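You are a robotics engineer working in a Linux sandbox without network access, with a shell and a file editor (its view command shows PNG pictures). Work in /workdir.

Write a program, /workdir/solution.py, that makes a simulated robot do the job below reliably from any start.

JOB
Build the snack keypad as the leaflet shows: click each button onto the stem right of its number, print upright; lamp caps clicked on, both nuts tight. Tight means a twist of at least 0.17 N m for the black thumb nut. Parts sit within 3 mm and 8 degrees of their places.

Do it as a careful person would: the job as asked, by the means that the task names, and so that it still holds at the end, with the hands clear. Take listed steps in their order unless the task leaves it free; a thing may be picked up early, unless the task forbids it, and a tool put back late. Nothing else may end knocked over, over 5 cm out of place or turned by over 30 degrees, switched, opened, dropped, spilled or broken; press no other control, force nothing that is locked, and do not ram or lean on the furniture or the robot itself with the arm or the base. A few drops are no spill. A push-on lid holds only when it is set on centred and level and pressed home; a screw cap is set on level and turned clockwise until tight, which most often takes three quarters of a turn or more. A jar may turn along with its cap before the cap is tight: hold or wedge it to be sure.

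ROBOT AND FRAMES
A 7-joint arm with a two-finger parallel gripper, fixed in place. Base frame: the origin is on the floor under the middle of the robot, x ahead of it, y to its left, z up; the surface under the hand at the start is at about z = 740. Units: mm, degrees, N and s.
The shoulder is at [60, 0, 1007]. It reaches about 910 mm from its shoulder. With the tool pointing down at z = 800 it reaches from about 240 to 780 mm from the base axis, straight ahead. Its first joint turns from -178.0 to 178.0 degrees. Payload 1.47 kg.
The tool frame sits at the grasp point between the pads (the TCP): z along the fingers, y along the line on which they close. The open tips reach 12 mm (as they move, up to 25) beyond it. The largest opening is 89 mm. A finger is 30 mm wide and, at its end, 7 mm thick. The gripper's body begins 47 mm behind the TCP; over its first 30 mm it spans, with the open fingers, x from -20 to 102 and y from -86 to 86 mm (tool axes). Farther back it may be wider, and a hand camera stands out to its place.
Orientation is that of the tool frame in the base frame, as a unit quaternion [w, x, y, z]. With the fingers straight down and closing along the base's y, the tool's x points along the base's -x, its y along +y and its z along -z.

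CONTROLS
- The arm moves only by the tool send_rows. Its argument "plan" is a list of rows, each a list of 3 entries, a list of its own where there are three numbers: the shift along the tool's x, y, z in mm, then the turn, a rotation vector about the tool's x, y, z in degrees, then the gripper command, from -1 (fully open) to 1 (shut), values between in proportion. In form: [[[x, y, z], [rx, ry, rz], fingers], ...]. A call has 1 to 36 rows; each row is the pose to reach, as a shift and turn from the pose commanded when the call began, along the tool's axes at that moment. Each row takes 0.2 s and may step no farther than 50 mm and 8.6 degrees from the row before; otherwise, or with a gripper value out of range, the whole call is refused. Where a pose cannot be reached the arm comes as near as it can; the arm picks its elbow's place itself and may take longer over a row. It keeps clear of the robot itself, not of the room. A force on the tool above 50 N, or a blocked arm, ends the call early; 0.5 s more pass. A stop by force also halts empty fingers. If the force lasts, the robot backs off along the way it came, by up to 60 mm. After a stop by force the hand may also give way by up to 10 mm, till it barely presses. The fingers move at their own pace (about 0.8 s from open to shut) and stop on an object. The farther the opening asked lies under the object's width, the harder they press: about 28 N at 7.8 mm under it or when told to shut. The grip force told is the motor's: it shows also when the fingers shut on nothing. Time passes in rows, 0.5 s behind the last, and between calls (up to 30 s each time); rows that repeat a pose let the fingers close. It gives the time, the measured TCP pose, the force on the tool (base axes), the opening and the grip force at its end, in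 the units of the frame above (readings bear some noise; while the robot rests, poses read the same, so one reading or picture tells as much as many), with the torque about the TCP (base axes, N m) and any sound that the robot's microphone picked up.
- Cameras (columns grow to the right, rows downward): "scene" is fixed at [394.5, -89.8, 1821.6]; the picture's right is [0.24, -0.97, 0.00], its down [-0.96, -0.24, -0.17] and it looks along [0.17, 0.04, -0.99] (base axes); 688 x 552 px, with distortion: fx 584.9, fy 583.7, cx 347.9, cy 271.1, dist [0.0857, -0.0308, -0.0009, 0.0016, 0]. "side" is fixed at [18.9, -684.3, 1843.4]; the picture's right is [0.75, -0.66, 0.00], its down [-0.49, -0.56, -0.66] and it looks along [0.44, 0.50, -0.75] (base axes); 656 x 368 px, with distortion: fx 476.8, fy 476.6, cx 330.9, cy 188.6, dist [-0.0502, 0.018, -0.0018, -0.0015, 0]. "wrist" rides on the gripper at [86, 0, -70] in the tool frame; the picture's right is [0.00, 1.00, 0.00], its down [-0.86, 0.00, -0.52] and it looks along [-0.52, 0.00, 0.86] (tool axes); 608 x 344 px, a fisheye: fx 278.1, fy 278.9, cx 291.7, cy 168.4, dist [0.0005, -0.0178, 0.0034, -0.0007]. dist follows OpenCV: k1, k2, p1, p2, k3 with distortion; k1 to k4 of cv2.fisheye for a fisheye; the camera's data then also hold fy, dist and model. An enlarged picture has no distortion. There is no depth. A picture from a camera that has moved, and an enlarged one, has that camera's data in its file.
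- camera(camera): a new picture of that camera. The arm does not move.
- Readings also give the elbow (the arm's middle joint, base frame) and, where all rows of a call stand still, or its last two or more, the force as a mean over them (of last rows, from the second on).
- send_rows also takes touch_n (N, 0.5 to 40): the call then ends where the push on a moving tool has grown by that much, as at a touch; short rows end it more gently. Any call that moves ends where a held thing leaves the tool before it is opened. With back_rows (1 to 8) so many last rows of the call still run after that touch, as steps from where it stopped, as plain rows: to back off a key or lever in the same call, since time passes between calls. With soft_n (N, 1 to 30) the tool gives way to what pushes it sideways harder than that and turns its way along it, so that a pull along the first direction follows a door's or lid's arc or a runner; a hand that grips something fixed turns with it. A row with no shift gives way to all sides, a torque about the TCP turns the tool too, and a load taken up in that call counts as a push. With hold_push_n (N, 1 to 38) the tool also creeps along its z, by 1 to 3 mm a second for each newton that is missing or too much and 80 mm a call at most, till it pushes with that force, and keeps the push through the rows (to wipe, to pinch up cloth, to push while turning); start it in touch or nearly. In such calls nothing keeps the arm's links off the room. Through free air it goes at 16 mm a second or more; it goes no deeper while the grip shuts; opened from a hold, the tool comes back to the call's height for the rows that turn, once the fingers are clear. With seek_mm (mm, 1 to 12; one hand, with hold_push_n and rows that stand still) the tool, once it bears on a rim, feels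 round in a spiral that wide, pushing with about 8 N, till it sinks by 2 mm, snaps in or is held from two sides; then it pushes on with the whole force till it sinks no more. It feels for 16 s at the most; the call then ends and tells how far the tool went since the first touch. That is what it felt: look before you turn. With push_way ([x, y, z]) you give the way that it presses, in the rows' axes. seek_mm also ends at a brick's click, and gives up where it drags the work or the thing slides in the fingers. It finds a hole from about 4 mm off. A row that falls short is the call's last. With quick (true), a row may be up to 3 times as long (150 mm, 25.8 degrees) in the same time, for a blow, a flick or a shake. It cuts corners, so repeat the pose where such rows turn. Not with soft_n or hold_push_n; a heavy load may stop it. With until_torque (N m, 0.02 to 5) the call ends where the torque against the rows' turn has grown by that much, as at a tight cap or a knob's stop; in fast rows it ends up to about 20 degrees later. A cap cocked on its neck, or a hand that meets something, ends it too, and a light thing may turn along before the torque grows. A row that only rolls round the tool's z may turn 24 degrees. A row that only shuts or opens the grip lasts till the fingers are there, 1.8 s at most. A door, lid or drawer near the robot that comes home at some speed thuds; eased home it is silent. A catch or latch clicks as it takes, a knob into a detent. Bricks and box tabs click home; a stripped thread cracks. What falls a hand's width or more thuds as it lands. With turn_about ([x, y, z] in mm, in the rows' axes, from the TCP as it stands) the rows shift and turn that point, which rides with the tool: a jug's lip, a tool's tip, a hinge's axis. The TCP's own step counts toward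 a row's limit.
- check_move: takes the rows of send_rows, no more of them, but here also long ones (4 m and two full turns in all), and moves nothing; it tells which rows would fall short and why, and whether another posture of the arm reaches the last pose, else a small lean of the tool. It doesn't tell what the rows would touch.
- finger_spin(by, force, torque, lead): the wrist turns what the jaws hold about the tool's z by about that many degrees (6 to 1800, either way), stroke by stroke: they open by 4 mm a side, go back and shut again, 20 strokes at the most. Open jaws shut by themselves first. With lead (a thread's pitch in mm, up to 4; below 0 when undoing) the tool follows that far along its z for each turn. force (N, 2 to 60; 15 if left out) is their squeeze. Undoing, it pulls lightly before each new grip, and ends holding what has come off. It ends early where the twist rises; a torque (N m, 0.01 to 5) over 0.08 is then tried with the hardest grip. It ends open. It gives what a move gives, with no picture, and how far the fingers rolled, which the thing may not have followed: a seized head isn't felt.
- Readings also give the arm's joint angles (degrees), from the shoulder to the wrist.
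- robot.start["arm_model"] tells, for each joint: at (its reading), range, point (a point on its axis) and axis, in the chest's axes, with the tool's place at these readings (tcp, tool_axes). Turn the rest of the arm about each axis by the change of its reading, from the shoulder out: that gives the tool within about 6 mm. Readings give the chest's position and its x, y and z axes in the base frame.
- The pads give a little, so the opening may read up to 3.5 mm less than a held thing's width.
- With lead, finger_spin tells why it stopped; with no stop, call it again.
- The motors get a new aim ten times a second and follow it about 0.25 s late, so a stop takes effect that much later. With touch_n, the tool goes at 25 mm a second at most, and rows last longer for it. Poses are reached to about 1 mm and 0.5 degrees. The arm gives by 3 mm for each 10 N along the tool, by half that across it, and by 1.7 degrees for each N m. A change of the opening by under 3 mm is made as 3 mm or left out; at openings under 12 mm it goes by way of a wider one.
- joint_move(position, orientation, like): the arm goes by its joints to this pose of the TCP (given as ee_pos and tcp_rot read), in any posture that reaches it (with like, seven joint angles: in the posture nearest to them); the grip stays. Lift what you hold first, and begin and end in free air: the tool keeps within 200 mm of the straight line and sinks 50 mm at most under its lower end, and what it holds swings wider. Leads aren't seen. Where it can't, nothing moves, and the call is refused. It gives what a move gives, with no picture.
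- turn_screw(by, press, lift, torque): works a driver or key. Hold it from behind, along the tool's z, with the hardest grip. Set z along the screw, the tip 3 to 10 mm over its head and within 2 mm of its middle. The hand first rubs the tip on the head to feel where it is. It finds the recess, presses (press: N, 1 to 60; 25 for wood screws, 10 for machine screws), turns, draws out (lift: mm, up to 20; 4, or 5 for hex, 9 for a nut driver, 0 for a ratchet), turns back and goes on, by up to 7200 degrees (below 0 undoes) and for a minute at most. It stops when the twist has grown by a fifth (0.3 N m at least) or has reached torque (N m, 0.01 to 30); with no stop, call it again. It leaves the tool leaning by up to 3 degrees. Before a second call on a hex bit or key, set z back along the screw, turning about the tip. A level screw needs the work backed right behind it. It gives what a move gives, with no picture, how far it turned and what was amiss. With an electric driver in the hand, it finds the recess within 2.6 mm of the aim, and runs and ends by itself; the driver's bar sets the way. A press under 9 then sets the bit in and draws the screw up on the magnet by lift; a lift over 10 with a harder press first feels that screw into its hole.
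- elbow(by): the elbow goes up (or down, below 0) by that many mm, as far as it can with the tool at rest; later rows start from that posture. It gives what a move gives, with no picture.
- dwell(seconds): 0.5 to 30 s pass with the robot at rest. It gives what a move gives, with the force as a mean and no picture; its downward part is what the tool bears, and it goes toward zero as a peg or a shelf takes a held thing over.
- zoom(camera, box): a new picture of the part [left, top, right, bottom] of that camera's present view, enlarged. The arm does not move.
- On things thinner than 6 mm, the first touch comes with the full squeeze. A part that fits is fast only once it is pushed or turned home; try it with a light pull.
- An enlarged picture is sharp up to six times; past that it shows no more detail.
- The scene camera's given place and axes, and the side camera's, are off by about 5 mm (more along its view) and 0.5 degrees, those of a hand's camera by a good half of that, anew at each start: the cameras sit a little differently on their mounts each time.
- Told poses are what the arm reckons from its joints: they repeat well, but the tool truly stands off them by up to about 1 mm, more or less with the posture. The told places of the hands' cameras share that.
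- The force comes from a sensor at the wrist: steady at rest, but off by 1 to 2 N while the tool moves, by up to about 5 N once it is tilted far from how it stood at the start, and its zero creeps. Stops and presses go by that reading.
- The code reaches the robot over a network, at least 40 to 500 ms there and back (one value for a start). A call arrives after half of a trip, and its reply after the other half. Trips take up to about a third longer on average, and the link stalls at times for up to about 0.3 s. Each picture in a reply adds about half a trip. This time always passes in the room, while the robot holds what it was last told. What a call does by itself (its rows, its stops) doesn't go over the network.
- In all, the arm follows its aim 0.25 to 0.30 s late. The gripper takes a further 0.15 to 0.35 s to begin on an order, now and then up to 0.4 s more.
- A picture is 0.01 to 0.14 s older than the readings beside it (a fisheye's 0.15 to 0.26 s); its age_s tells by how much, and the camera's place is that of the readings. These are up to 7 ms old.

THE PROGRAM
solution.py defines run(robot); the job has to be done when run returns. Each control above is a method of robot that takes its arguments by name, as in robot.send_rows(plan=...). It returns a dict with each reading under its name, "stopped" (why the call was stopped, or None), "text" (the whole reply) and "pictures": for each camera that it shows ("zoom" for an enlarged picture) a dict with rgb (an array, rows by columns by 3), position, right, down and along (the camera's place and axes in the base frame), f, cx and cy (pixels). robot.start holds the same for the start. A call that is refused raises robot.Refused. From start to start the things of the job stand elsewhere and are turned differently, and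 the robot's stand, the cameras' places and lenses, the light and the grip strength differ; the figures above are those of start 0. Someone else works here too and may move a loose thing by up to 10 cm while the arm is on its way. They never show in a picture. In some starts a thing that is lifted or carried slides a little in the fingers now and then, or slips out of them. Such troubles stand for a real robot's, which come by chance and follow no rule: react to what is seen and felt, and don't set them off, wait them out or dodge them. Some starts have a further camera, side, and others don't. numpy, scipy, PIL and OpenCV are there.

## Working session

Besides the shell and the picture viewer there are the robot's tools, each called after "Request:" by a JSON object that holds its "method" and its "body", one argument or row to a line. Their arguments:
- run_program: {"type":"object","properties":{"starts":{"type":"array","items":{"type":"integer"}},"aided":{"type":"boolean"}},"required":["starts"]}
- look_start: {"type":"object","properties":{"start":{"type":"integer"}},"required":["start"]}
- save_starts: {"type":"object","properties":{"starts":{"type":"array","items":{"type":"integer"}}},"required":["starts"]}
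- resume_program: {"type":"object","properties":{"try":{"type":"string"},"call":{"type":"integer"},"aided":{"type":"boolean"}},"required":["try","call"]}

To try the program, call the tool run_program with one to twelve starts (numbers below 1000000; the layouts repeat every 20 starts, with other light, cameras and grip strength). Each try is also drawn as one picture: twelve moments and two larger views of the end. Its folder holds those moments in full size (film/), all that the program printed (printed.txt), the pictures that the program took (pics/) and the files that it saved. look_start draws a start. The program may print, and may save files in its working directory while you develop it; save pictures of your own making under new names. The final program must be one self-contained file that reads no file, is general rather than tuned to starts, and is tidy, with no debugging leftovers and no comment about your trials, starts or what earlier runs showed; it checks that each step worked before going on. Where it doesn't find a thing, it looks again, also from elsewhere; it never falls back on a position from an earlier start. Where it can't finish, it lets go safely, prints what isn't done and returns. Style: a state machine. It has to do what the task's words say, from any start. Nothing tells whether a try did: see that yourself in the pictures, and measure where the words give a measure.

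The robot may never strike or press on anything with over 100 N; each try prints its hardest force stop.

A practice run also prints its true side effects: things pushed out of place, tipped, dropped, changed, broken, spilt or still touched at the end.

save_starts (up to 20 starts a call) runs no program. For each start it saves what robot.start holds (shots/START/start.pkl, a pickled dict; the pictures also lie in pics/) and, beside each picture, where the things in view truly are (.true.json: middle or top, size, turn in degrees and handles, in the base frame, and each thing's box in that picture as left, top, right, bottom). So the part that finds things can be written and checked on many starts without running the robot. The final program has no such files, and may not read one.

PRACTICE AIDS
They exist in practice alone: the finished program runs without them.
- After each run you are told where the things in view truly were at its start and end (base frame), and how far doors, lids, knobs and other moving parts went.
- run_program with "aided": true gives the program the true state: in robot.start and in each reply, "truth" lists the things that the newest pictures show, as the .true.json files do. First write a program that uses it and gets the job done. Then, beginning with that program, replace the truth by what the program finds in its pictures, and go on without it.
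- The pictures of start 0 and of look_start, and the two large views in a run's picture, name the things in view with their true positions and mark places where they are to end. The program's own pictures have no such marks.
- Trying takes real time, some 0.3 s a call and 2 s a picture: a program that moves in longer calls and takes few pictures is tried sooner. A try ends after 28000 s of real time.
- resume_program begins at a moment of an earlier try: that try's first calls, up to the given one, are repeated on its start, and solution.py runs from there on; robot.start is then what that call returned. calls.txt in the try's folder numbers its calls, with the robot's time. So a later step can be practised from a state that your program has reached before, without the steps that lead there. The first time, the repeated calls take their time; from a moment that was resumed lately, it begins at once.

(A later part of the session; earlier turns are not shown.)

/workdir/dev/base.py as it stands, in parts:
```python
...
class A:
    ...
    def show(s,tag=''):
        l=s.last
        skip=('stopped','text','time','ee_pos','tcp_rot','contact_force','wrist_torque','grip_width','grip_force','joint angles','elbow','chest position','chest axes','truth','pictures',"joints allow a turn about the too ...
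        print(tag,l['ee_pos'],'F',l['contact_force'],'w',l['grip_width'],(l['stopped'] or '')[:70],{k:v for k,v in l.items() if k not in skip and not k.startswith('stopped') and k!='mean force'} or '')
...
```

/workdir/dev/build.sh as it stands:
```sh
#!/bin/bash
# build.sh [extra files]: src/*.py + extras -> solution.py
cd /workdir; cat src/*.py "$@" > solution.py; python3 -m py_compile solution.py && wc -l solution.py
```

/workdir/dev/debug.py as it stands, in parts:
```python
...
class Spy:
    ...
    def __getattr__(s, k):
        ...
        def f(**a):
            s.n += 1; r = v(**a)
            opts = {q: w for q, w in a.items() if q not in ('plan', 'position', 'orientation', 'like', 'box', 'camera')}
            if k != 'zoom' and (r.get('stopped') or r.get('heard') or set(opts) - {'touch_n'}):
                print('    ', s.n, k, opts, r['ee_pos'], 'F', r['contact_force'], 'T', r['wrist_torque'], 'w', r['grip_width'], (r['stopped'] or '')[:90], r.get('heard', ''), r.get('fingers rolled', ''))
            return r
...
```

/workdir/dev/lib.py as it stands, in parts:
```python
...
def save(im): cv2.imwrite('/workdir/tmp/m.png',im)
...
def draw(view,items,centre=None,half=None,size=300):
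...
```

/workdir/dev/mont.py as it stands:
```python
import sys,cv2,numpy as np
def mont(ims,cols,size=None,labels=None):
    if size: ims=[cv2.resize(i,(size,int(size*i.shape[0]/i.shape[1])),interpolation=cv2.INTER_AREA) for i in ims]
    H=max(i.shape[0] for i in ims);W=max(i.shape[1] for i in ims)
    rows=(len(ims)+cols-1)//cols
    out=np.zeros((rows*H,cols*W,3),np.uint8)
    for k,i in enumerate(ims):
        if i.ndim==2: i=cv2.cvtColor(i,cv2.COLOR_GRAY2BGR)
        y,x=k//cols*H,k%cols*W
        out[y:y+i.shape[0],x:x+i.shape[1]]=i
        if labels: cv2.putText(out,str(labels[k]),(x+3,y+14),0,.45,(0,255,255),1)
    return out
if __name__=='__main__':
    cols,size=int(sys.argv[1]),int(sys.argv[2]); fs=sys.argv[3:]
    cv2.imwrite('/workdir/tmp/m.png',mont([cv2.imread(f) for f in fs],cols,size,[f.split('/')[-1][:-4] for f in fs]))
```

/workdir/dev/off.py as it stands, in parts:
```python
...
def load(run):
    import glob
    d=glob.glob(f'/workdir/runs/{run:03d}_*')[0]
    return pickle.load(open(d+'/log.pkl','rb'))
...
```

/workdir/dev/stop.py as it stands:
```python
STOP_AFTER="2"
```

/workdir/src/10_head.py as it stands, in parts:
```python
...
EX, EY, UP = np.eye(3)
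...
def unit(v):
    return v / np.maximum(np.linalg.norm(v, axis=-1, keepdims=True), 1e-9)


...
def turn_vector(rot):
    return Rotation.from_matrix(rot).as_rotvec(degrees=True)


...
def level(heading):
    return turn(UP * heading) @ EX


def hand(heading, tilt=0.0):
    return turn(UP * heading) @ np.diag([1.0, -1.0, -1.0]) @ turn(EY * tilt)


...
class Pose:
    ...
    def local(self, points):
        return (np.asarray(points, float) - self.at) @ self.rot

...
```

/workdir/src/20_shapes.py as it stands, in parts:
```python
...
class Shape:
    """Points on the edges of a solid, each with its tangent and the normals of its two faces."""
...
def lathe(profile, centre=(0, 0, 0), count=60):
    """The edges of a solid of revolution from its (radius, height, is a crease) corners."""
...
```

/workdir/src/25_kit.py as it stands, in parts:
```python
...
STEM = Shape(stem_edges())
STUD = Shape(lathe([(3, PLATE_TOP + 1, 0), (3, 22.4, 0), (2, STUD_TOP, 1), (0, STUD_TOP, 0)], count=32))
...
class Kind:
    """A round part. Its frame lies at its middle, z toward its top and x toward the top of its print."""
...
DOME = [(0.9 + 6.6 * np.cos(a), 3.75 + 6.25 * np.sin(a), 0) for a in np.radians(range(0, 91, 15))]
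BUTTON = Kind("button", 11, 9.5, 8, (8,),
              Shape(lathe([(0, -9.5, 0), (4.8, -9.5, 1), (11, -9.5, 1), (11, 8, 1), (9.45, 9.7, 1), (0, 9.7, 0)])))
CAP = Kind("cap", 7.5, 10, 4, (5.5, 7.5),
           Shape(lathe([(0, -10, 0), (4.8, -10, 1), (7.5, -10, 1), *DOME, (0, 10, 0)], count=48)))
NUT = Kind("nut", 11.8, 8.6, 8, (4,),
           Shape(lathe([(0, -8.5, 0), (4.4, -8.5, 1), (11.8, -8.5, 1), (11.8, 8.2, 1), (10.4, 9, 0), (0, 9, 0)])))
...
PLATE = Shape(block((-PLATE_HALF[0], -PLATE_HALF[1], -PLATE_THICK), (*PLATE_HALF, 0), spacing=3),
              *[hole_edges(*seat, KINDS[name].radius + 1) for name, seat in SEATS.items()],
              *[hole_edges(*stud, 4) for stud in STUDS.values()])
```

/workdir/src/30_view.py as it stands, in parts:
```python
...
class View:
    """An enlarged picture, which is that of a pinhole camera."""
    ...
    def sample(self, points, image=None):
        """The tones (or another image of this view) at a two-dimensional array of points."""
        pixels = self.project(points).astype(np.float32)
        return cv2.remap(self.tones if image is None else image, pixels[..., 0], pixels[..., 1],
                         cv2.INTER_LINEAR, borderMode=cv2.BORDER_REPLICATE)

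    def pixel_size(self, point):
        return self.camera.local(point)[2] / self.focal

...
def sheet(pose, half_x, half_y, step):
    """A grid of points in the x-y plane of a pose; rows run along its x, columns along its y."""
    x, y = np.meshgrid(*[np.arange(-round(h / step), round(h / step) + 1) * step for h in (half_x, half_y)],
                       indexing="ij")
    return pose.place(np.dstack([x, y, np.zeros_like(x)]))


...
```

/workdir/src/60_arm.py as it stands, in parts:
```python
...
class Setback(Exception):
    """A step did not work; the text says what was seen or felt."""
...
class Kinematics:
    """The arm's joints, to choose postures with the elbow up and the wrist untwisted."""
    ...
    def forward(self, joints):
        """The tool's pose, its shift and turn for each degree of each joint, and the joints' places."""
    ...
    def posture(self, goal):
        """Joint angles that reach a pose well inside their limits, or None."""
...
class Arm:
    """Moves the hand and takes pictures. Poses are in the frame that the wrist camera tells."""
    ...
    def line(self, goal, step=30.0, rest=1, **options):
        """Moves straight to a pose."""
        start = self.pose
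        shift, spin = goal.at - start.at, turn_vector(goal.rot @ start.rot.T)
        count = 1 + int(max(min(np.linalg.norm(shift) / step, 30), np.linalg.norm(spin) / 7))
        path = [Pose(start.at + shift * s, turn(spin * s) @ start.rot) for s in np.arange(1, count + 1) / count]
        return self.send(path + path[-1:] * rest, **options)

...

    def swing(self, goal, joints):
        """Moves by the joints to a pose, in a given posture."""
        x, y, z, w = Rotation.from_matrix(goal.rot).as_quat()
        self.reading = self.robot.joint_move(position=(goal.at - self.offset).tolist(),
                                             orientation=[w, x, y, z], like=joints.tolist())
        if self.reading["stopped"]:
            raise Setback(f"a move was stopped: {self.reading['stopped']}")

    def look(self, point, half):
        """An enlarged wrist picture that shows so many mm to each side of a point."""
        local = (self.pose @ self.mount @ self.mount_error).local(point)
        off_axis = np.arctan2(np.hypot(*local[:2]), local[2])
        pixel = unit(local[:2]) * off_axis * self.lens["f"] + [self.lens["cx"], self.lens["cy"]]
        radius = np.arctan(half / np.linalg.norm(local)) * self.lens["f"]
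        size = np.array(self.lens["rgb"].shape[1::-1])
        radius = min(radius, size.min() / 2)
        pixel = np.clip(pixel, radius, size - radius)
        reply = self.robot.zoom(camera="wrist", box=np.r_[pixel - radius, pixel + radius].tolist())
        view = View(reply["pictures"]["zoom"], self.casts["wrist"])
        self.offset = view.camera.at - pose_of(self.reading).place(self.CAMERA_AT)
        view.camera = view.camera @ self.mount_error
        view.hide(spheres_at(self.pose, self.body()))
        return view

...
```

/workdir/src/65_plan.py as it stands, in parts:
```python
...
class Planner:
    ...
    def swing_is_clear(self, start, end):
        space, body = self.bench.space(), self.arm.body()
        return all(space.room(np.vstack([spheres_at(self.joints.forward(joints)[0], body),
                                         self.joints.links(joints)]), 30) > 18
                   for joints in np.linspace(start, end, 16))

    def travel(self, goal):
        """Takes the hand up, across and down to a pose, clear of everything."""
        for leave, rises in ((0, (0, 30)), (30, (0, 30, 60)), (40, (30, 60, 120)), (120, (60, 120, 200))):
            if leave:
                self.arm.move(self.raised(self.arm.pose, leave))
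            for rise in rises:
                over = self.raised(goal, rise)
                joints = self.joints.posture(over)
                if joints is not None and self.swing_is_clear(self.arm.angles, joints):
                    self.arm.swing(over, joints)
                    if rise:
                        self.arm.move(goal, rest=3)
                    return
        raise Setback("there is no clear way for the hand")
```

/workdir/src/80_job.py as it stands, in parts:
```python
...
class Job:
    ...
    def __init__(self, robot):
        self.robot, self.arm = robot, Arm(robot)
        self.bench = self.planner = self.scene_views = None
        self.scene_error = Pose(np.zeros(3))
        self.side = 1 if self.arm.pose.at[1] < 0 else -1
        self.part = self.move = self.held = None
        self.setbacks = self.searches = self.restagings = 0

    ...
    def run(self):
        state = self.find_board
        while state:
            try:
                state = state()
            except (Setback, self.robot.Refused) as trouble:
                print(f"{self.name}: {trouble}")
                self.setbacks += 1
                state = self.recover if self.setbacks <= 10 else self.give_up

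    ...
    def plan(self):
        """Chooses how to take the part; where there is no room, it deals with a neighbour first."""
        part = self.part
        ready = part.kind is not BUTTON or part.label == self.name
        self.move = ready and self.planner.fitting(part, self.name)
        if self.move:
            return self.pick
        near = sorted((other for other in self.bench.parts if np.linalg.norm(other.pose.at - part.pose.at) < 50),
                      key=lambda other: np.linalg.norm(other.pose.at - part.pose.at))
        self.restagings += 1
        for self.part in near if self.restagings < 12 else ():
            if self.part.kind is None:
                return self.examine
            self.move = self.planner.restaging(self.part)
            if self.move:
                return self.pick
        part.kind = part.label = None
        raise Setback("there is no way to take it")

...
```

```bash
cd /workdir; cut -c1-260 runs/014_start7/printed.txt | head -90
```

```text
find_board [['red cap']] call 0 t=0
calibrate [['red cap']] call 5 t=4
   calib [-1.44  3.12  3.15] [-0.06 -0.17  0.2 ] [610.9 -68.8 773.3] lean0.0 yaw0 ax-127 0.54
   parts [('yellow', 450, -206), ('yellow', 686, -216), ('blue', 458, -292), ('red', 490, 107), ('green', 441, 211), ('red', 488, 50), ('blue', 629, -465), ('blue', 644, -297), ('yellow', 578, -297), ('black', 741, -287), ('white', 523, -353), ('white', 616, -
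examine [['red cap']] call 17 t=20
   locate red cap [489.3  50.5 755.5] lean91.6 yaw-75 ax9 match 0.76 2
   fit note_mat_edge mat [ 1.5  0.  -0. ] [-0. -0. -0.] score 0.39 None
plan [['red cap']] call 22 t=28
   move red restage [497.2  51.8 777.7] lean172.0 yaw9 ax-171 -> [429.8  -4.6 767.9] lean118.0 yaw102 ax102 cpu 0.5
pick [['red cap']] call 22 t=28
   fit pick cap [ 0.23 -0.17 -0.  ] [-0.   -0.   -0.44] score 0.48 agree 0.60
set_down [['red cap']] call 29 t=38
     35 send_rows {'touch_n': 1.5} [429.5, -5.8, 767.3] F [-0.2, -0.3, 0.4] T [0.06, -0.03, 0.05] w 14.9 stopped in row 4: the force on the tool changed by as much as was asked; the commanded pos  
examine [['red cap']] call 37 t=54
   locate red cap [429.5   4.2 749.6] lean1.2 yaw1 ax87 match 0.70 2
plan [['red cap']] call 42 t=59
   move red fits [429.7   4.3 774.1] lean180.0 yaw1 ax-53 -> [665.8  -2.7 808.8] lean180.0 yaw0 ax53 cpu 0.6
pick [['red cap']] call 42 t=59
   fit pick cap [ 0.46  0.22 -0.  ] [ 0.    0.   -0.12] score 0.48 agree 0.57
align [['red cap']] call 49 t=70
   hold [-0.4  0.  22.3] lean179.7 yaw0 ax46 -> [-3.  -0.  25.3] lean180.0 yaw0 ax173 0.68
   fit align STEM [ 1.    0.29 -0.  ] [-0.  0. -0.] score 0.72 None
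   release [669.8  -2.4 811.3] lean180.0 yaw0 ax78 offset [1.06 0.49 0.17]
set_down [['red cap']] call 51 t=72
     55 send_rows {'touch_n': 1.5} [428.3, -8.4, 773.7] F [0.2, -0.3, 0.3] T [0.05, 0.02, 0.01] w 14.9 stopped in row 6: the force on the tool changed by as much as was asked; the commanded pos  
examine [['red cap']] call 57 t=82
   locate red cap [428.4  -8.4 751. ] lean1.8 yaw-1 ax6 match 0.66 2
plan [['red cap']] call 62 t=88
   move red fits [428.5  -8.4 774.1] lean180.0 yaw-1 ax168 -> [665.8  -2.7 808.8] lean180.0 yaw0 ax53 cpu 0.7
pick [['red cap']] call 62 t=88
   fit pick cap [-0.05  0.42 -0.  ] [ 0.    0.   -0.11] score 0.55 agree 0.61
align [['red cap']] call 69 t=98
   hold [ 0.1  0.  23.6] lean179.7 yaw0 ax-90 -> [-2.5 -0.  26.6] lean180.0 yaw0 ax-171 0.66
   fit align STEM [ 0.68 -0.29 -0.  ] [ 0.  0. -0.] score 0.76 None
   release [669.   -3.  812.6] lean180.0 yaw0 ax-174 offset [0.92 0.07 0.29]
set_down [['red cap']] call 71 t=100
     75 send_rows {'touch_n': 1.5} [427.8, -7.7, 775.0] F [0.1, -0.3, 0.2] T [0.06, 0.01, 0.01] w 14.9 stopped in row 6: the force on the tool changed by as much as was asked; the commanded pos  
examine [['red cap']] call 77 t=111
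   locate red cap [429.2  -8.4 750.3] lean1.0 yaw-1 ax13 match 0.68 2
plan [['red cap']] call 82 t=116
   move red fits [429.4  -8.4 774.1] lean180.0 yaw-1 ax-25 -> [665.8  -2.7 808.8] lean180.0 yaw0 ax53 cpu 0.7
pick [['red cap']] call 82 t=116
   fit pick cap [ 0.    0.52 -0.  ] [ 0.    0.   -0.14] score 0.53 agree 0.60
align [['red cap']] call 89 t=126
   hold [-0.5  0.  23.1] lean179.6 yaw0 ax-72 -> [-2.6 -0.1 25.1] lean180.0 yaw0 ax-165 0.69
   fit align STEM [ 0.35  0.08 -0.  ] [0. 0. 0.] score 0.78 None
   release [668.8  -2.7 811. ] lean180.0 yaw0 ax2 offset [0.78 0.23 0.36]
set_down [['red cap']] call 91 t=128
     95 send_rows {'touch_n': 1.5} [428.0, -7.9, 774.1] F [-0.1, -0.3, 0.5] T [0.04, 0.0, 0.01] w 14.9 stopped in row 6: the force on the tool changed by as much as was asked; the commanded pos  
examine [['red cap']] call 97 t=139
   locate red cap [428.2  -7.7 750. ] lean1.8 yaw-2 ax4 match 0.68 2
plan [['red cap']] call 102 t=144
   move red fits [428.5  -7.7 774.1] lean180.0 yaw-2 ax15 -> [665.8  -2.7 808.8] lean180.0 yaw0 ax53 cpu 0.7
pick [['red cap']] call 102 t=144
   fit pick cap [ 0.19  0.06 -0.  ] [ 0.    0.   -0.15] score 0.52 agree 0.59
align [['red cap']] call 109 t=154
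   hold [ 0.7 -0.  22.5] lean179.9 yaw-0 ax-91 -> [-0.6 -0.1 24.6] lean180.0 yaw-0 ax-164 0.68
   fit align STEM [ 0.89 -0.14 -0.  ] [ 0.  0. -0.] score 0.75 None
   release [667.3  -2.9 810.5] lean180.0 yaw0 ax73 offset [1.3  0.08 0.2 ]
set_down [['red cap']] call 111 t=156
     115 send_rows {'touch_n': 1.5} [426.3, -8.0, 774.4] F [0.0, -0.5, 0.1] T [0.09, -0.01, 0.0] w 14.9 stopped in row 6: the force on the tool changed by as much as was asked; the commanded pos  
examine [['red cap']] call 117 t=167
   locate red cap [428.   -8.4 750.1] lean1.2 yaw2 ax8 match 0.68 2
plan [['red cap']] call 122 t=172
   move red fits [428.2  -8.4 774.1] lean180.0 yaw1 ax-20 -> [665.8  -2.7 808.8] lean180.0 yaw0 ax53 cpu 0.7
pick [['red cap']] call 122 t=172
   fit pick cap [-0.25  0.58 -0.  ] [ 0.    0.   -0.16] score 0.52 agree 0.59
align [['red cap']] call 129 t=182
   hold [-0.4 -0.  21.8] lean179.9 yaw-0 ax-179 -> [-2.5  0.1 24.8] lean180.0 yaw-0 ax-179 0.68
   fit align STEM [ 0.45 -0.46 -0.  ] [0. 0. 0.] score 0.77 None
   release [668.8  -3.  810.7] lean180.0 yaw0 ax157 offset [0.82 0.22 0.74]
set_down [['red cap']] call 131 t=184
     135 send_rows {'touch_n': 1.5} [428.4, -8.1, 772.9] F [-0.1, -0.3, 1.6] T [0.08, -0.01, 0.01] w 14.9 stopped in row 6: the force on the tool changed by as much as was asked; the commanded pos  
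examine [['red cap']] call 137 t=195
   locate red cap [428.9  -8.3 750.7] lean0.9 yaw0 ax-11 match 0.65 2
plan [['red cap']] call 142 t=200
   move red fits [429.   -8.2 774.1] lean180.0 yaw0 ax116 -> [665.8  -2.7 808.8] lean180.0 yaw0 ax53 cpu 0.7
pick [['red cap']] call 142 t=200
   fit pick cap [ 0.04 -0.03 -0.  ] [-0.    0.   -0.15] score 0.53 agree 0.59
align [['red cap']] call 149 t=210
   hold [-0.2 -0.  23. ] lean179.7 yaw0 ax-63 -> [-3.1 -0.  25.9] lean180.0 yaw0 ax6 0.67
   fit align STEM [ 0.75  0.05 -0.  ] [0. 0. 0.] score 0.75 None
   release [669.6  -2.7 811.9] lean180.0 yaw0 ax-152 offset [0.98 0.27 0.76]
set_down [['red cap']] call 151 t=212
examine [['red cap']] call 157 t=223
   locate red cap [429.7  -7.9 751.8] lean7.7 yaw-1 ax88 match 0.56 2
plan [['red cap']] call 162 t=228
   move red fits [429.4  -7.9 774.1] lean180.0 yaw-1 ax152 -> [665.8  -2.7 808.8] lean180.0 yaw0 ax53 cpu 0.7
pick [['red cap']] call 162 t=228
   fit pick cap [ 0.33 -0.4  -0.  ] [-0.    0.   -0.18] score 0.50 agree 0.58
```

```bash
cd /workdir; cat > dev/t10.py <<'E'
import sys; sys.path.insert(0,'dev')
from lib import *
st=pickle.load(open('/workdir/shots/7/start.pkl','rb')); K=Kinematics(st)
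for at,h,t in (((413.4,203.4,813),-42,62),((429.8,-4.6,813),102,62),((434.5,211.4,815),166,-8)):
    for rise in (0,30,60):
        print(K.posture(Pose(np.array(at)+UP*rise,hand(h,t))))
q0=K.posture(Pose(np.array((434.5,211.4,815)),hand(166,-8))); q1=K.posture(Pose(np.array((413.4,203.4,843)),hand(-42,62)))
for q in np.linspace(q0,q1,8): print(K.forward(q)[0].at)
E
python3 dev/t10.py; sed -n 533,540p runs/014_start7/calls.txt | cut -c1-400; head -c 600 shots/7/pics/000_scene.true.json; grep -n "^align" -A3 runs/014_start7/printed.txt | grep hold | cut -c1-120 | tail -18;  tail -45 runs/014_start7/printed.txt | head -0; grep -n "^click" -B5 -A4 runs/014_start7/printed.txt | cut -c1-250
```

```text
[ 71.23  19.34 -14.12 136.62 -66.43  64.77 152.15]
[ 67.4   13.92  -9.84 137.47 -66.16  68.31 148.83]
[ 64.18   8.98  -6.14 137.89 -65.38  71.33 145.16]
[ -39.52   27.81   13.36  122.2    39.44   79.78 -152.68]
[ -37.37   23.36   10.78  122.48   40.46   83.72 -151.36]
[ -35.78   19.33    8.74  122.36   41.09   87.49 -149.6 ]
[  32.79    4.62   -1.91  141.56  -11.5    28.63 -125.25]
[  31.4     0.33   -0.2   140.48  -10.18   33.96 -126.6 ]
[  30.75   -3.43    0.73  138.85   -8.94   39.29 -127.85]
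[434.5 211.4 815. ]
[411.13 211.11 802.35]
[394.65 205.56 794.68]
[385.97 197.78 792.59]
[384.99 190.93 796.41]
[390.66 188.01 806.25]
[401.02 191.55 821.92]
[413.4 203.4 843. ]
533 754.2 s send_rows
534 755.9 s send_rows
535 757.7 s send_rows
536 759.2 s send_rows
537 760.7 s send_rows
538 762.5 s send_rows
539 764.3 s send_rows
540 766.0 s send_rows
{"time_s": 0.0, "things": [{"name": "face plate", "centre": [655.0, 215.0, 772.0], "size": [230.0, 150.0, 20.0], "yaw": -90.0, "tilt": 0, "foot_top_z": [762.0, 782.0], "box": [71, 272, 238, 415]}, {"name": "number button", "centre": [648.0, -302.0, 757.0], "size": [22.0, 22.0, 19.0], "yaw": 131.0, "tilt": 0, "foot_top_z": [748.0, 767.0], "box": [412, 199, 425, 214]}, {"name": "number button", "centre": [632.0, -473.0, 757.0], "size": [22.0, 22.0, 19.0], "yaw": 48.0, "tilt": 0, "foot_top_z": [748.0, 767.0], "box": [494, 164, 508, 179]}, {"name": "number button", "centre": [454.0, -292.0, 751.0]92-   hold [-0.6 -0.  23.3] lean179.6 yaw0 ax-72 -> [-3.  -0.  26.2] lean180.0 yaw0 ax-168 0.68
103-   hold [-0.2  0.  23. ] lean179.9 yaw0 ax90 -> [-3.3 -0.1 25.9] lean180.0 yaw0 ax177 0.69
114-   hold [-0.4  0.  23. ] lean179.5 yaw-0 ax-14 -> [-3.1  0.  25.9] lean180.0 yaw-0 ax-177 0.68
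126-   hold [ 0.3 -0.  22.9] lean179.6 yaw0 ax18 -> [-2.6 -0.  25.8] lean180.0 yaw0 ax177 0.67
137-   hold [-0.5 -0.  23.3] lean179.7 yaw-0 ax26 -> [-3.4 -0.  26.2] lean180.0 yaw-0 ax176 0.68
149-   hold [-0.7  0.  21.9] lean179.7 yaw-0 ax64 -> [-3.3 -0.1 24.7] lean180.0 yaw-0 ax170 0.7
161-   hold [-0.1 -0.  22.8] lean179.6 yaw-0 ax-72 -> [-2.5 -0.1 25.7] lean180.0 yaw-0 ax-170 0.69
172-   hold [-0.2  0.  23. ] lean179.6 yaw0 ax-57 -> [-2.4 -0.1 25.9] lean180.0 yaw0 ax10 0.68
184-   hold [-0.7  0.  22.6] lean179.6 yaw0 ax19 -> [-3.1 -0.  25.5] lean180.0 yaw0 ax176 0.67
195-   hold [-0.1  0.  21.7] lean179.9 yaw0 ax0 -> [-2.4 -0.1 24.6] lean180.0 yaw0 ax180 0.68
206-   hold [-0.5  0.  22.4] lean179.9 yaw-6 ax-92 -> [-2.6 -0.  25.3] lean180.0 yaw-6 ax-176 0.69
217-   hold [-0.2  0.  22.5] lean179.6 yaw-0 ax-34 -> [-2.3 -0.2 24.5] lean180.0 yaw-0 ax-166 0.68
229-   hold [ 0.3 -0.  22.7] lean179.8 yaw-0 ax-136 -> [-2.1  0.1 25.6] lean180.0 yaw-0 ax4 0.66
240-   hold [-0.6 -0.  22.6] lean179.6 yaw0 ax18 -> [-2.3 -0.1 24.5] lean180.0 yaw0 ax-14 0.67
252-   hold [-0.1  0.  22.1] lean179.8 yaw-6 ax178 -> [-2.9  0.1 25.1] lean180.0 yaw-6 ax180 0.69
263-   hold [-0.4  0.  23.4] lean179.6 yaw0 ax-72 -> [-3.6  0.  26.2] lean180.0 yaw0 ax-170 0.69
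274-   hold [-0.1  0.  22.8] lean179.8 yaw0 ax-0 -> [-2.6  0.2 25.6] lean180.0 yaw0 ax-179 0.68
285-   hold [-0.4  0.  22.7] lean179.8 yaw-0 ax-136 -> [-0.8 -0.1 22.8] lean180.0 yaw-0 ax-8 0.66
283-   fit pick cap [-0.21  0.33 -0.  ] [-0.    0.   -0.12] score 0.54 agree 0.60
284-align [['red cap']] call 509 t=716
285-   hold [-0.4  0.  22.7] lean179.8 yaw-0 ax-136 -> [-0.8 -0.1 22.8] lean180.0 yaw-0 ax-8 0.66
286-   fit align STEM [ 0.9 -0.2 -0. ] [ 0.  0. -0.] score 0.74 None
287-   release [667.5  -3.  808.8] lean180.0 yaw-0 ax-21 offset [ 1.38  0.03 -0.14]
288:click [['red cap']] call 511 t=718
289-     515 send_rows {'touch_n': 2} [666.3, -2.9, 809.8] F [-0.8, -0.2, 0.3] T [0.06, -0.07, 0.0] w 14.9 stopped in row 7: the force on the tool changed by as much as was asked; the commanded pos  
290-     516 send_rows {'hold_push_n': 4, 'soft_n': 1} [666.2, -2.8, 809.6] F [-0.9, -0.8, 4.5] T [0.07, -0.04, 0.0] w 14.9   
291-     517 send_rows {'hold_push_n': 16} [665.8, -2.9, 808.1] F [-7.9, -0.3, 15.6] T [0.0, 0.12, -0.01] w 14.9  snap 
292-verify [['red cap']] call 520 t=735
```

```bash
cd /workdir; cat > dev/e11.py <<'E'


def run(robot):
    np.set_printoptions(precision=0, suppress=True, linewidth=200)
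    arm=Arm(robot); K=arm.joints
    def go(p,tag):
        q=K.posture(p)
        if q is None: print(tag,'no ik'); return False
        try: arm.swing(p,q); print(tag,'ok',q,np.round(arm.angles-q)); return True
        except robot.Refused as e: print(tag,'REFUSED',q,e); return False
    A=Pose(np.array([434.5,211.4,875]),hand(166,-8)); G=Pose(np.array([413.4,203.4,873]),hand(-42,62))
    go(A,'A')
    if not go(G,'G'):
        s=arm.pose; print(robot.check_move(plan=[[s.local(G.at).tolist(),turn_vector(s.rot.T@G.rot).tolist(),0]])['text'][:600])
        go(Pose(A.at,hand(30)),'mid'); go(G,'G2')
    for r in (370,420,480):
        for side in (70,-70,100,-100,35,-35):
            at=K.shoulder*[1,1,0]+level(30)*r+UP*860
            go(Pose(at,hand(30)),'') if 0 else arm.swing(Pose(at,hand(30)),K.posture(Pose(at,hand(30))))
            go(Pose(at,hand(30+side,62)),(r,side))
E
bash dev/build.sh dev/e11.py
```

```text
1582 solution.py
```

Request:
{"method": "run_program", "body": {
  "starts": [7],
  "aided": true
}}

```text
start 7: the program ran to its end; ended at 109 s after 32 calls; force stops 0; side effects: none; picture: runs/015_start7/film.png
truly, at the start (base frame, mm): face plate middle [655.0, 215.0, 772.0], turned -90.0 degrees; number button middle [648.0, -302.0, 757.0], turned 131.0 degrees; number button middle [632.0, -473.0, 757.0], turned 48.0 degrees; number button middle [454.0, -292.0, 751.0], turned 72.0 degrees; number button middle [358.0, -363.0, 749.0], turned -119.0 degrees; number button middle [519.0, -351.0, 757.0], turned -99.0 degrees; number button middle [577.0, -245.0, 757.0], turned -75.0 degrees; number button middle [576.0, -346.0, 757.0], turned -99.0 degrees; number button middle [611.0, -423.0, 757.0], turned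 -64.0 degrees; number button middle [449.0, -206.0, 751.0], turned -91.0 degrees; number button middle [630.0, -351.0, 757.0], turned -93.0 degrees; number button middle [578.0, -299.0, 757.0], turned -75.0 degrees; number button middle [684.0, -216.0, 757.0], turned -18.0 degrees; cancel button middle [490.0, 106.0, 757.0], turned -68.0 degrees; red lamp cap middle [488.0, 49.0, 755.0], turned 9.0 degrees; green lamp cap middle [441.0, 209.0, 747.0], turned 166.0 degrees
truly, at the end (base frame, mm): face plate middle [655.0, 215.0, 772.0], turned -90.0 degrees; number button middle [648.0, -302.0, 757.0], turned 131.0 degrees; number button middle [632.0, -473.0, 757.0], turned 48.0 degrees; number button middle [454.0, -292.0, 751.0], turned 72.0 degrees; number button middle [358.0, -363.0, 749.0], turned -119.0 degrees; number button middle [519.0, -351.0, 757.0], turned -99.0 degrees; number button middle [577.0, -245.0, 757.0], turned -75.0 degrees; number button middle [576.0, -346.0, 757.0], turned -99.0 degrees; number button middle [611.0, -423.0, 757.0], turned -64.0 degrees; number button middle [449.0, -206.0, 751.0], turned -91.0 degrees; number button middle [630.0, -351.0, 757.0], turned -93.0 degrees; number button middle [578.0, -299.0, 757.0], turned -75.0 degrees; number button middle [684.0, -216.0, 757.0], turned -18.0 degrees; cancel button middle [490.0, 106.0, 757.0], turned -68.0 degrees; red lamp cap middle [488.0, 49.0, 755.0], turned 9.0 degrees; green lamp cap middle [441.0, 209.0, 747.0], turned 166.0 degrees
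A ok [  31.   -3.    1.  139.   -9.   39. -128.] [-8.  0.  8. -0.  1.  0. -1.]
G ok [ 64.   9.  -6. 138. -65.  71. 145.] [-2.  0.  2. -0. -0.  0.  0.]
(370, 70) ok [  -5.    5.    3.  145.   66.   71. -149.] [ 2.  0. -2. -0.  0.  0. -0.]
(370, -70) ok [ 65.   5.  -3. 145. -66.  71. 149.] [-3.  0.  3.  0. -0.  0.  0.]
(370, 100) ok [  -6.   20.   10.  124.   43.   85. -150.] [ 0. -0. -0.  0.  0. -0.  0.]
(370, -100) ok [ 66.  20. -10. 124. -43.  85. 150.] [-1. -0.  1. -0. -0.  0.  0.]
(370, 35) no ik
(370, -35) no ik
(420, 70) ok [  -5.   12.    8.  137.   68.   69. -146.] [ 1. -0. -1.  0.  0.  0. -0.]
(420, -70) ok [ 65.  12.  -8. 137. -68.  69. 146.] [-2. -0.  2.  0. -0.  0. -0.]
(420, 100) ok [  -7.   27.   13.  114.   42.   84. -145.] [ 1. -0. -1.  0.  0. -0. -0.]
(420, -100) ok [ 67.  27. -13. 115. -42.  84. 145.] [-1. -0.  1. -0. -0.  0.  0.]
(420, 35) no ik
(420, -35) no ik
(480, 70) ok [  -8.   20.   16.  126.   67.   65. -141.] [ 0.  0. -0. -0. -0.  0. -0.]
(480, -70) ok [ 68.  20. -16. 126. -67.  65. 141.] [-2. -0.  2. -0. -0.  1.  0.]
(480, 100) ok [  -8.   36.   18.  101.   40.   84. -139.] [ 0. -0.  0.  0.  0. -0. -0.]
(480, -100) ok [ 68.  36. -18. 101. -40.  84. 139.] [ 0.  0. -0. -0.  0.  0. -0.]
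(480, 35) no ik
(480, -35) no ik
```

```bash
cd /workdir; cat >> dev/lib.py <<'E'
def unpack(d):
    v=View(dict(rgb=cv2.imdecode(d['png'],1),position=d['at'],right=d['rot'][:,0],down=d['rot'][:,1],along=d['rot'][:,2],f=d['f'],cx=d['mid'][0],cy=d['mid'][1]),d['cast']); return v
KN=dict(button=BUTTON,cap=CAP,nut=NUT)
SH=dict(button=BUTTON.shape,cap=CAP.shape,nut=NUT.shape,STEM=STEM,STUD=STUD,PLATE=PLATE)
def logs(pattern,tags=None,kind=None):
    out=[]
    for f in sorted(glob.glob(f'/workdir/runs/{pattern}/log.pkl')):
        for e in pickle.load(open(f,'rb')):
            if (tags is None or e['tag'] in tags) and (kind is None or e['kind']==kind):
                e['run']=f.split('/')[-2]; e['views']=[unpack(d) for d in e['views']]
                for k in ('pose','guess'):
                    if e.get(k) is not None: e[k]=Pose(*e[k])
                out.append(e)
    return out
E
cat > dev/t11.py <<'E'
import sys; sys.path.insert(0,'dev')
from lib import *
L=logs('014*')
ims=[]
for e in L[:7]+L[-3:]:
    if e['kind']=='mat': continue
    for v in e['views']:
        ims.append(draw(v,[(SH[e['kind']],e['pose'])],e['pose'].at,16,380)); print(e['tag'],v.rgb.shape,round(v.pixel_size(e['pose'].at),3))
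save(mont(ims,5))
E
python3 dev/t11.py
```

```text
locate (608, 608, 3) 0.09
locate (608, 608, 3) 0.089
pick (608, 608, 3) 0.086
locate (608, 608, 3) 0.09
locate (608, 608, 3) 0.089
pick (608, 608, 3) 0.086
hold (608, 608, 3) 0.1
align (608, 608, 3) 0.136
verify (608, 608, 3) 0.087
locate (608, 608, 3) 0.09
locate (608, 608, 3) 0.089
locate (608, 608, 3) 0.088
pick (608, 608, 3) 0.086
```

View /workdir/tmp/m.png

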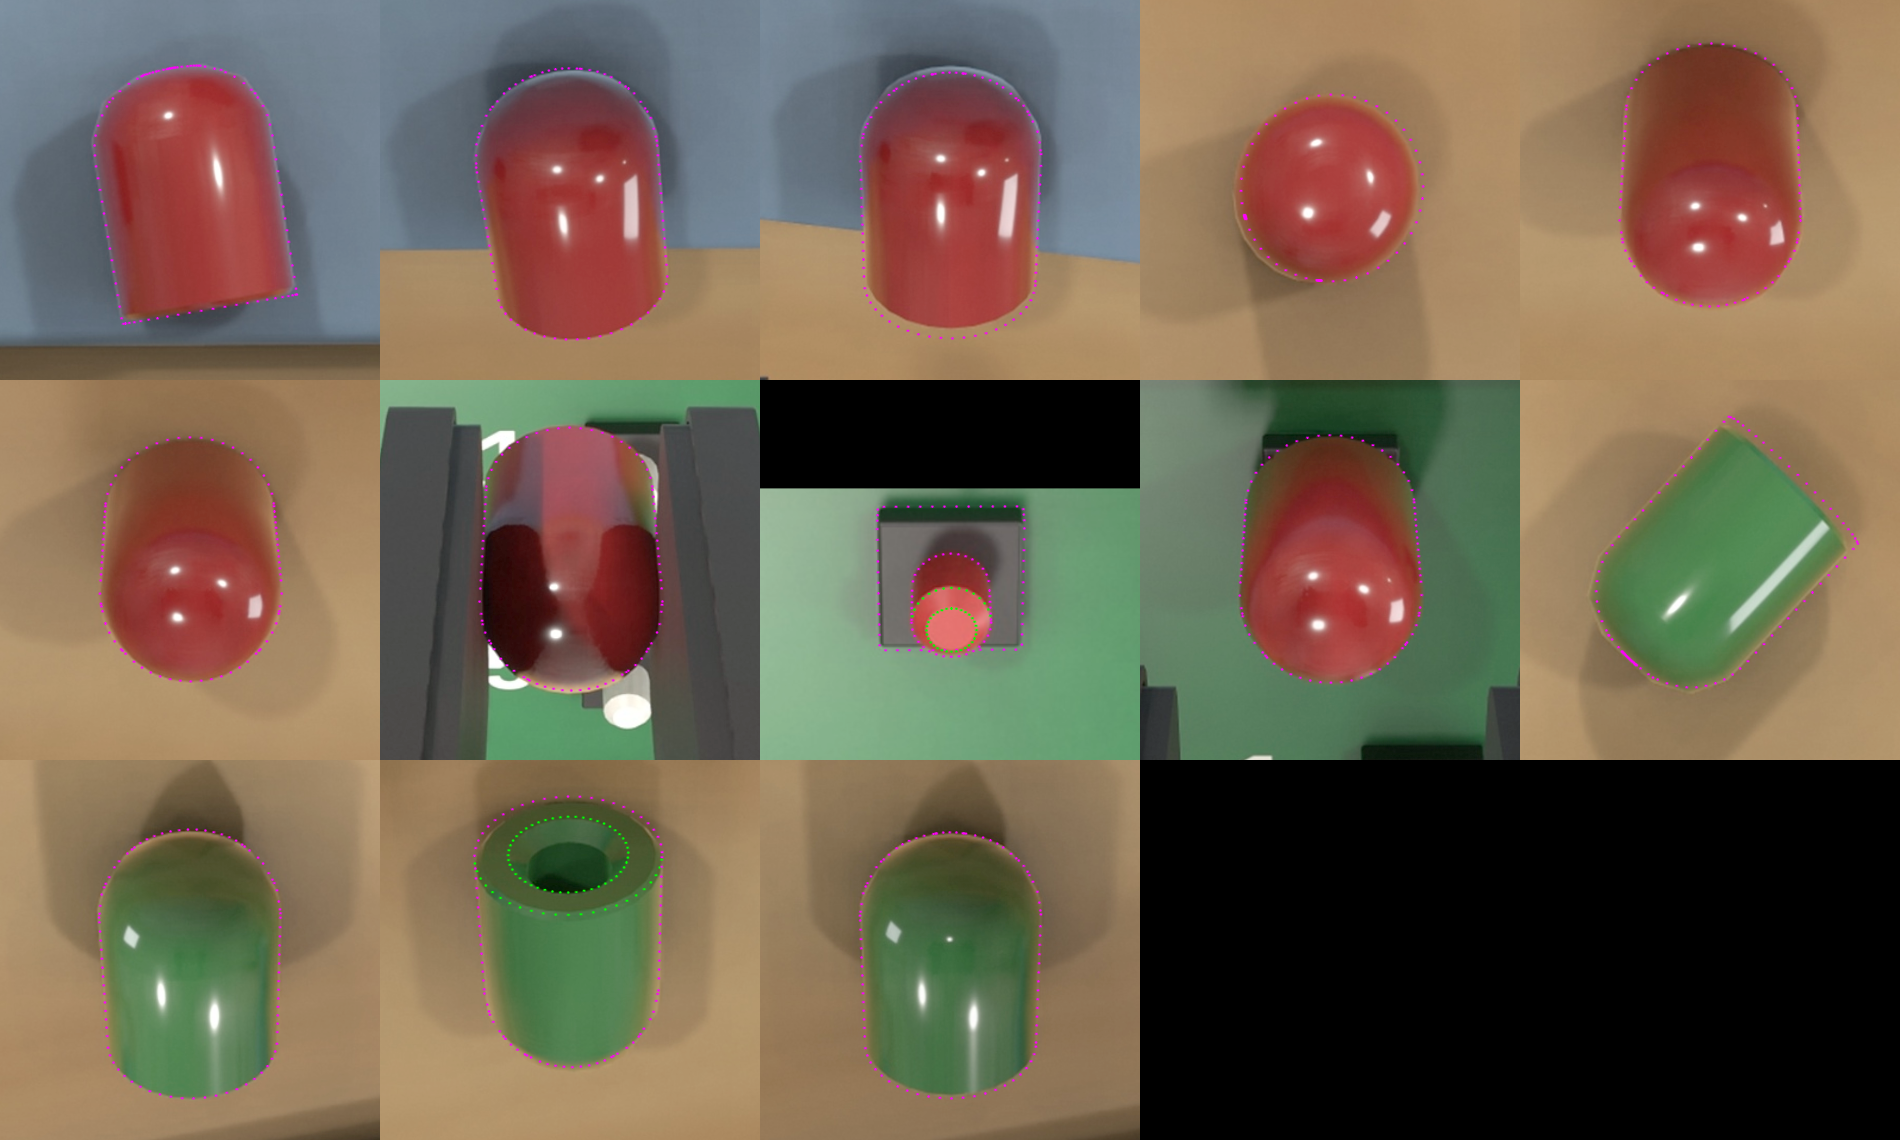

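```bash
cd /workdir; cat > dev/t12.py <<'E'
import sys; sys.path.insert(0,'dev')
from lib import *
L=logs('014*',['locate','hold'],'cap')
loc=[e for e in L if e['tag']=='locate']; H=[e for e in L if e['tag']=='hold']
ims=[]
for e in (loc[0],loc[-1]):
    v=e['views'][0]; p=e['pose']; side=unit(np.cross(UP,p.axis))
    G=sheet(Pose(p.at,np.column_stack([-p.axis,side,UP])),12,10,.025)
    im=v.sample(G,v.rgb)[...,::-1].copy()
    for k in range(0,961,40): cv2.line(im,(0,k),(800,k),(255,255,255) if k==480 else (90,90,90),1)
    for k in range(0,801,40): cv2.line(im,(k,0),(k,960),(255,255,255) if k==400 else (90,90,90),1)
    ims.append(im)
save(mont(ims,2))
E
python3 dev/t12.py
```

```text
(no output)
```

View /workdir/tmp/m.png

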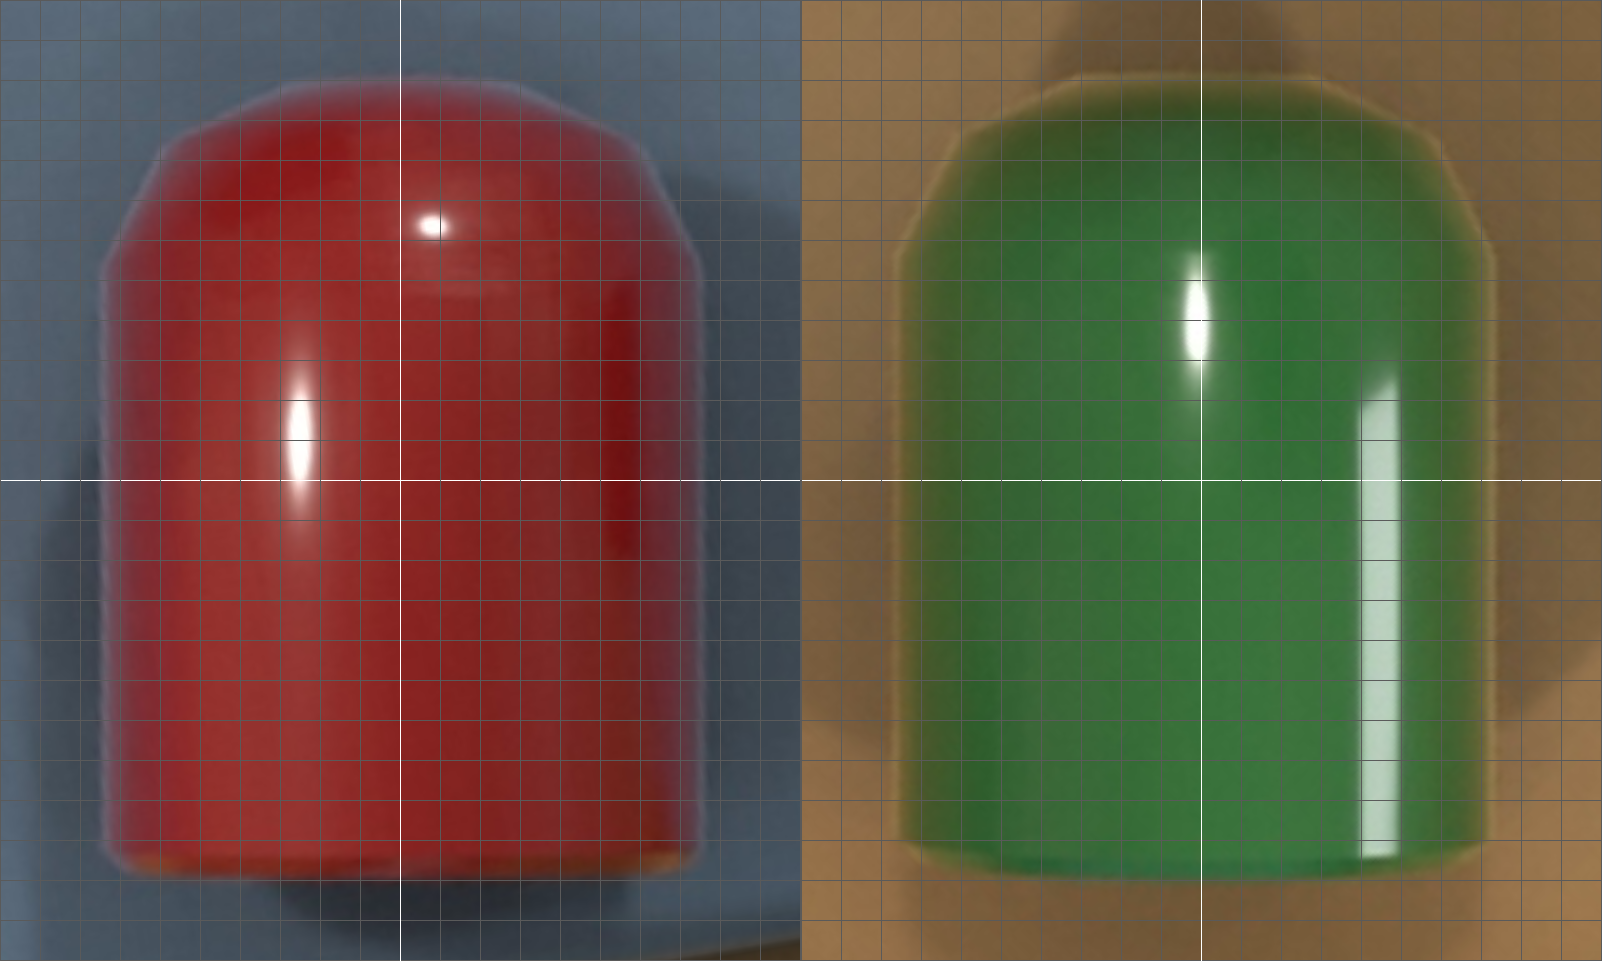

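```bash
cd /workdir; python3 - <<'E'
p='src/25_kit.py'; s=open(p).read()
a=s.index("DOME = "); b=s.index("BUTTON = Kind")
s=s[:a]+s[b:]
a=s.index("CAP = Kind"); b=s.index("NUT = Kind")
s=s[:a]+'''CAP = Kind("cap", 7.5, 9.75, 5.25, (5.5, 7.5),
           Shape(lathe([(0, -9.75, 0), (4.8, -9.75, 1), (7, -9.75, 1), (7.5, -9.25, 0), (7.5, 5.25, 0), (6, 8.25, 0),
                        (3, 9.75, 0), (0, 9.75, 0)], count=48)))
'''+s[b:]
open(p,'w').write(s)
p='src/65_plan.py'; s=open(p).read()
s=s.replace('''                if joints is not None and self.swing_is_clear(self.arm.angles, joints):
                    self.arm.swing(over, joints)
                    if rise:''','''                if joints is not None and self.swing_is_clear(self.arm.angles, joints) and self.arm.swing(over, joints):
                    if rise:''')
open(p,'w').write(s)
p='src/60_arm.py'; s=open(p).read()
a=s.index("    def swing("); b=s.index("    def look(")
s=s[:a]+'''    def swing(self, goal, joints):
        """Moves by the joints to a pose, in a given posture; False if the robot finds no way."""
        x, y, z, w = Rotation.from_matrix(goal.rot).as_quat()
        try:
            self.reading = self.robot.joint_move(position=(goal.at - self.offset).tolist(),
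                                                 orientation=[w, x, y, z], like=joints.tolist())
        except self.robot.Refused:
            return False
        if self.reading["stopped"]:
            raise Setback(f"a move was stopped: {self.reading['stopped']}")
        return True

'''+s[b:]
open(p,'w').write(s)
p='src/80_job.py'; s=open(p).read()
s=s.replace("self.restagings = 0","self.plans = 0")
s=s.replace('''        self.restagings += 1
        for self.part in near if self.restagings < 12 else ():''','''        for self.part in near:''')
s=s.replace('''        part = self.part
        ready =''','''        part, self.plans = self.part, self.plans + 1
        if self.plans > 6:
            print(f"{self.name}: it could not be brought to its seat")
            return self.give_up
        ready =''')
s=s.replace("self.setbacks <= 10","self.setbacks <= 4")
open(p,'w').write(s)
p='dev/debug.py'; s=open(p).read()
s=s.replace("            s.n += 1; r = v(**a)\n","""            s.n += 1
            try: r = v(**a)
            except s.r.Refused as e: print('    ', s.n, k, 'REFUSED', e, np.round(a.get('position', 0)), np.round(a.get('like', 0)), JOB.arm.angles); raise
""")
open(p,'w').write(s)
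E
bash dev/build.sh dev/debug.py dev/stop.py
cat > dev/show.sh <<'E'
#!/bin/bash
# show.sh run-glob [regex]
for d in /workdir/runs/$1; do echo "=== $(basename $d)"; grep -E "${2:-.}" $d/printed.txt | sed 's/stopped in row [0-9]*: the force on the tool changed by as much.*pos/TOUCH/; s/\[\[//; s/\]\]//' | cut -c1-${3:-220}; done
E
chmod +x dev/show.sh
```

```text
1644 solution.py
```

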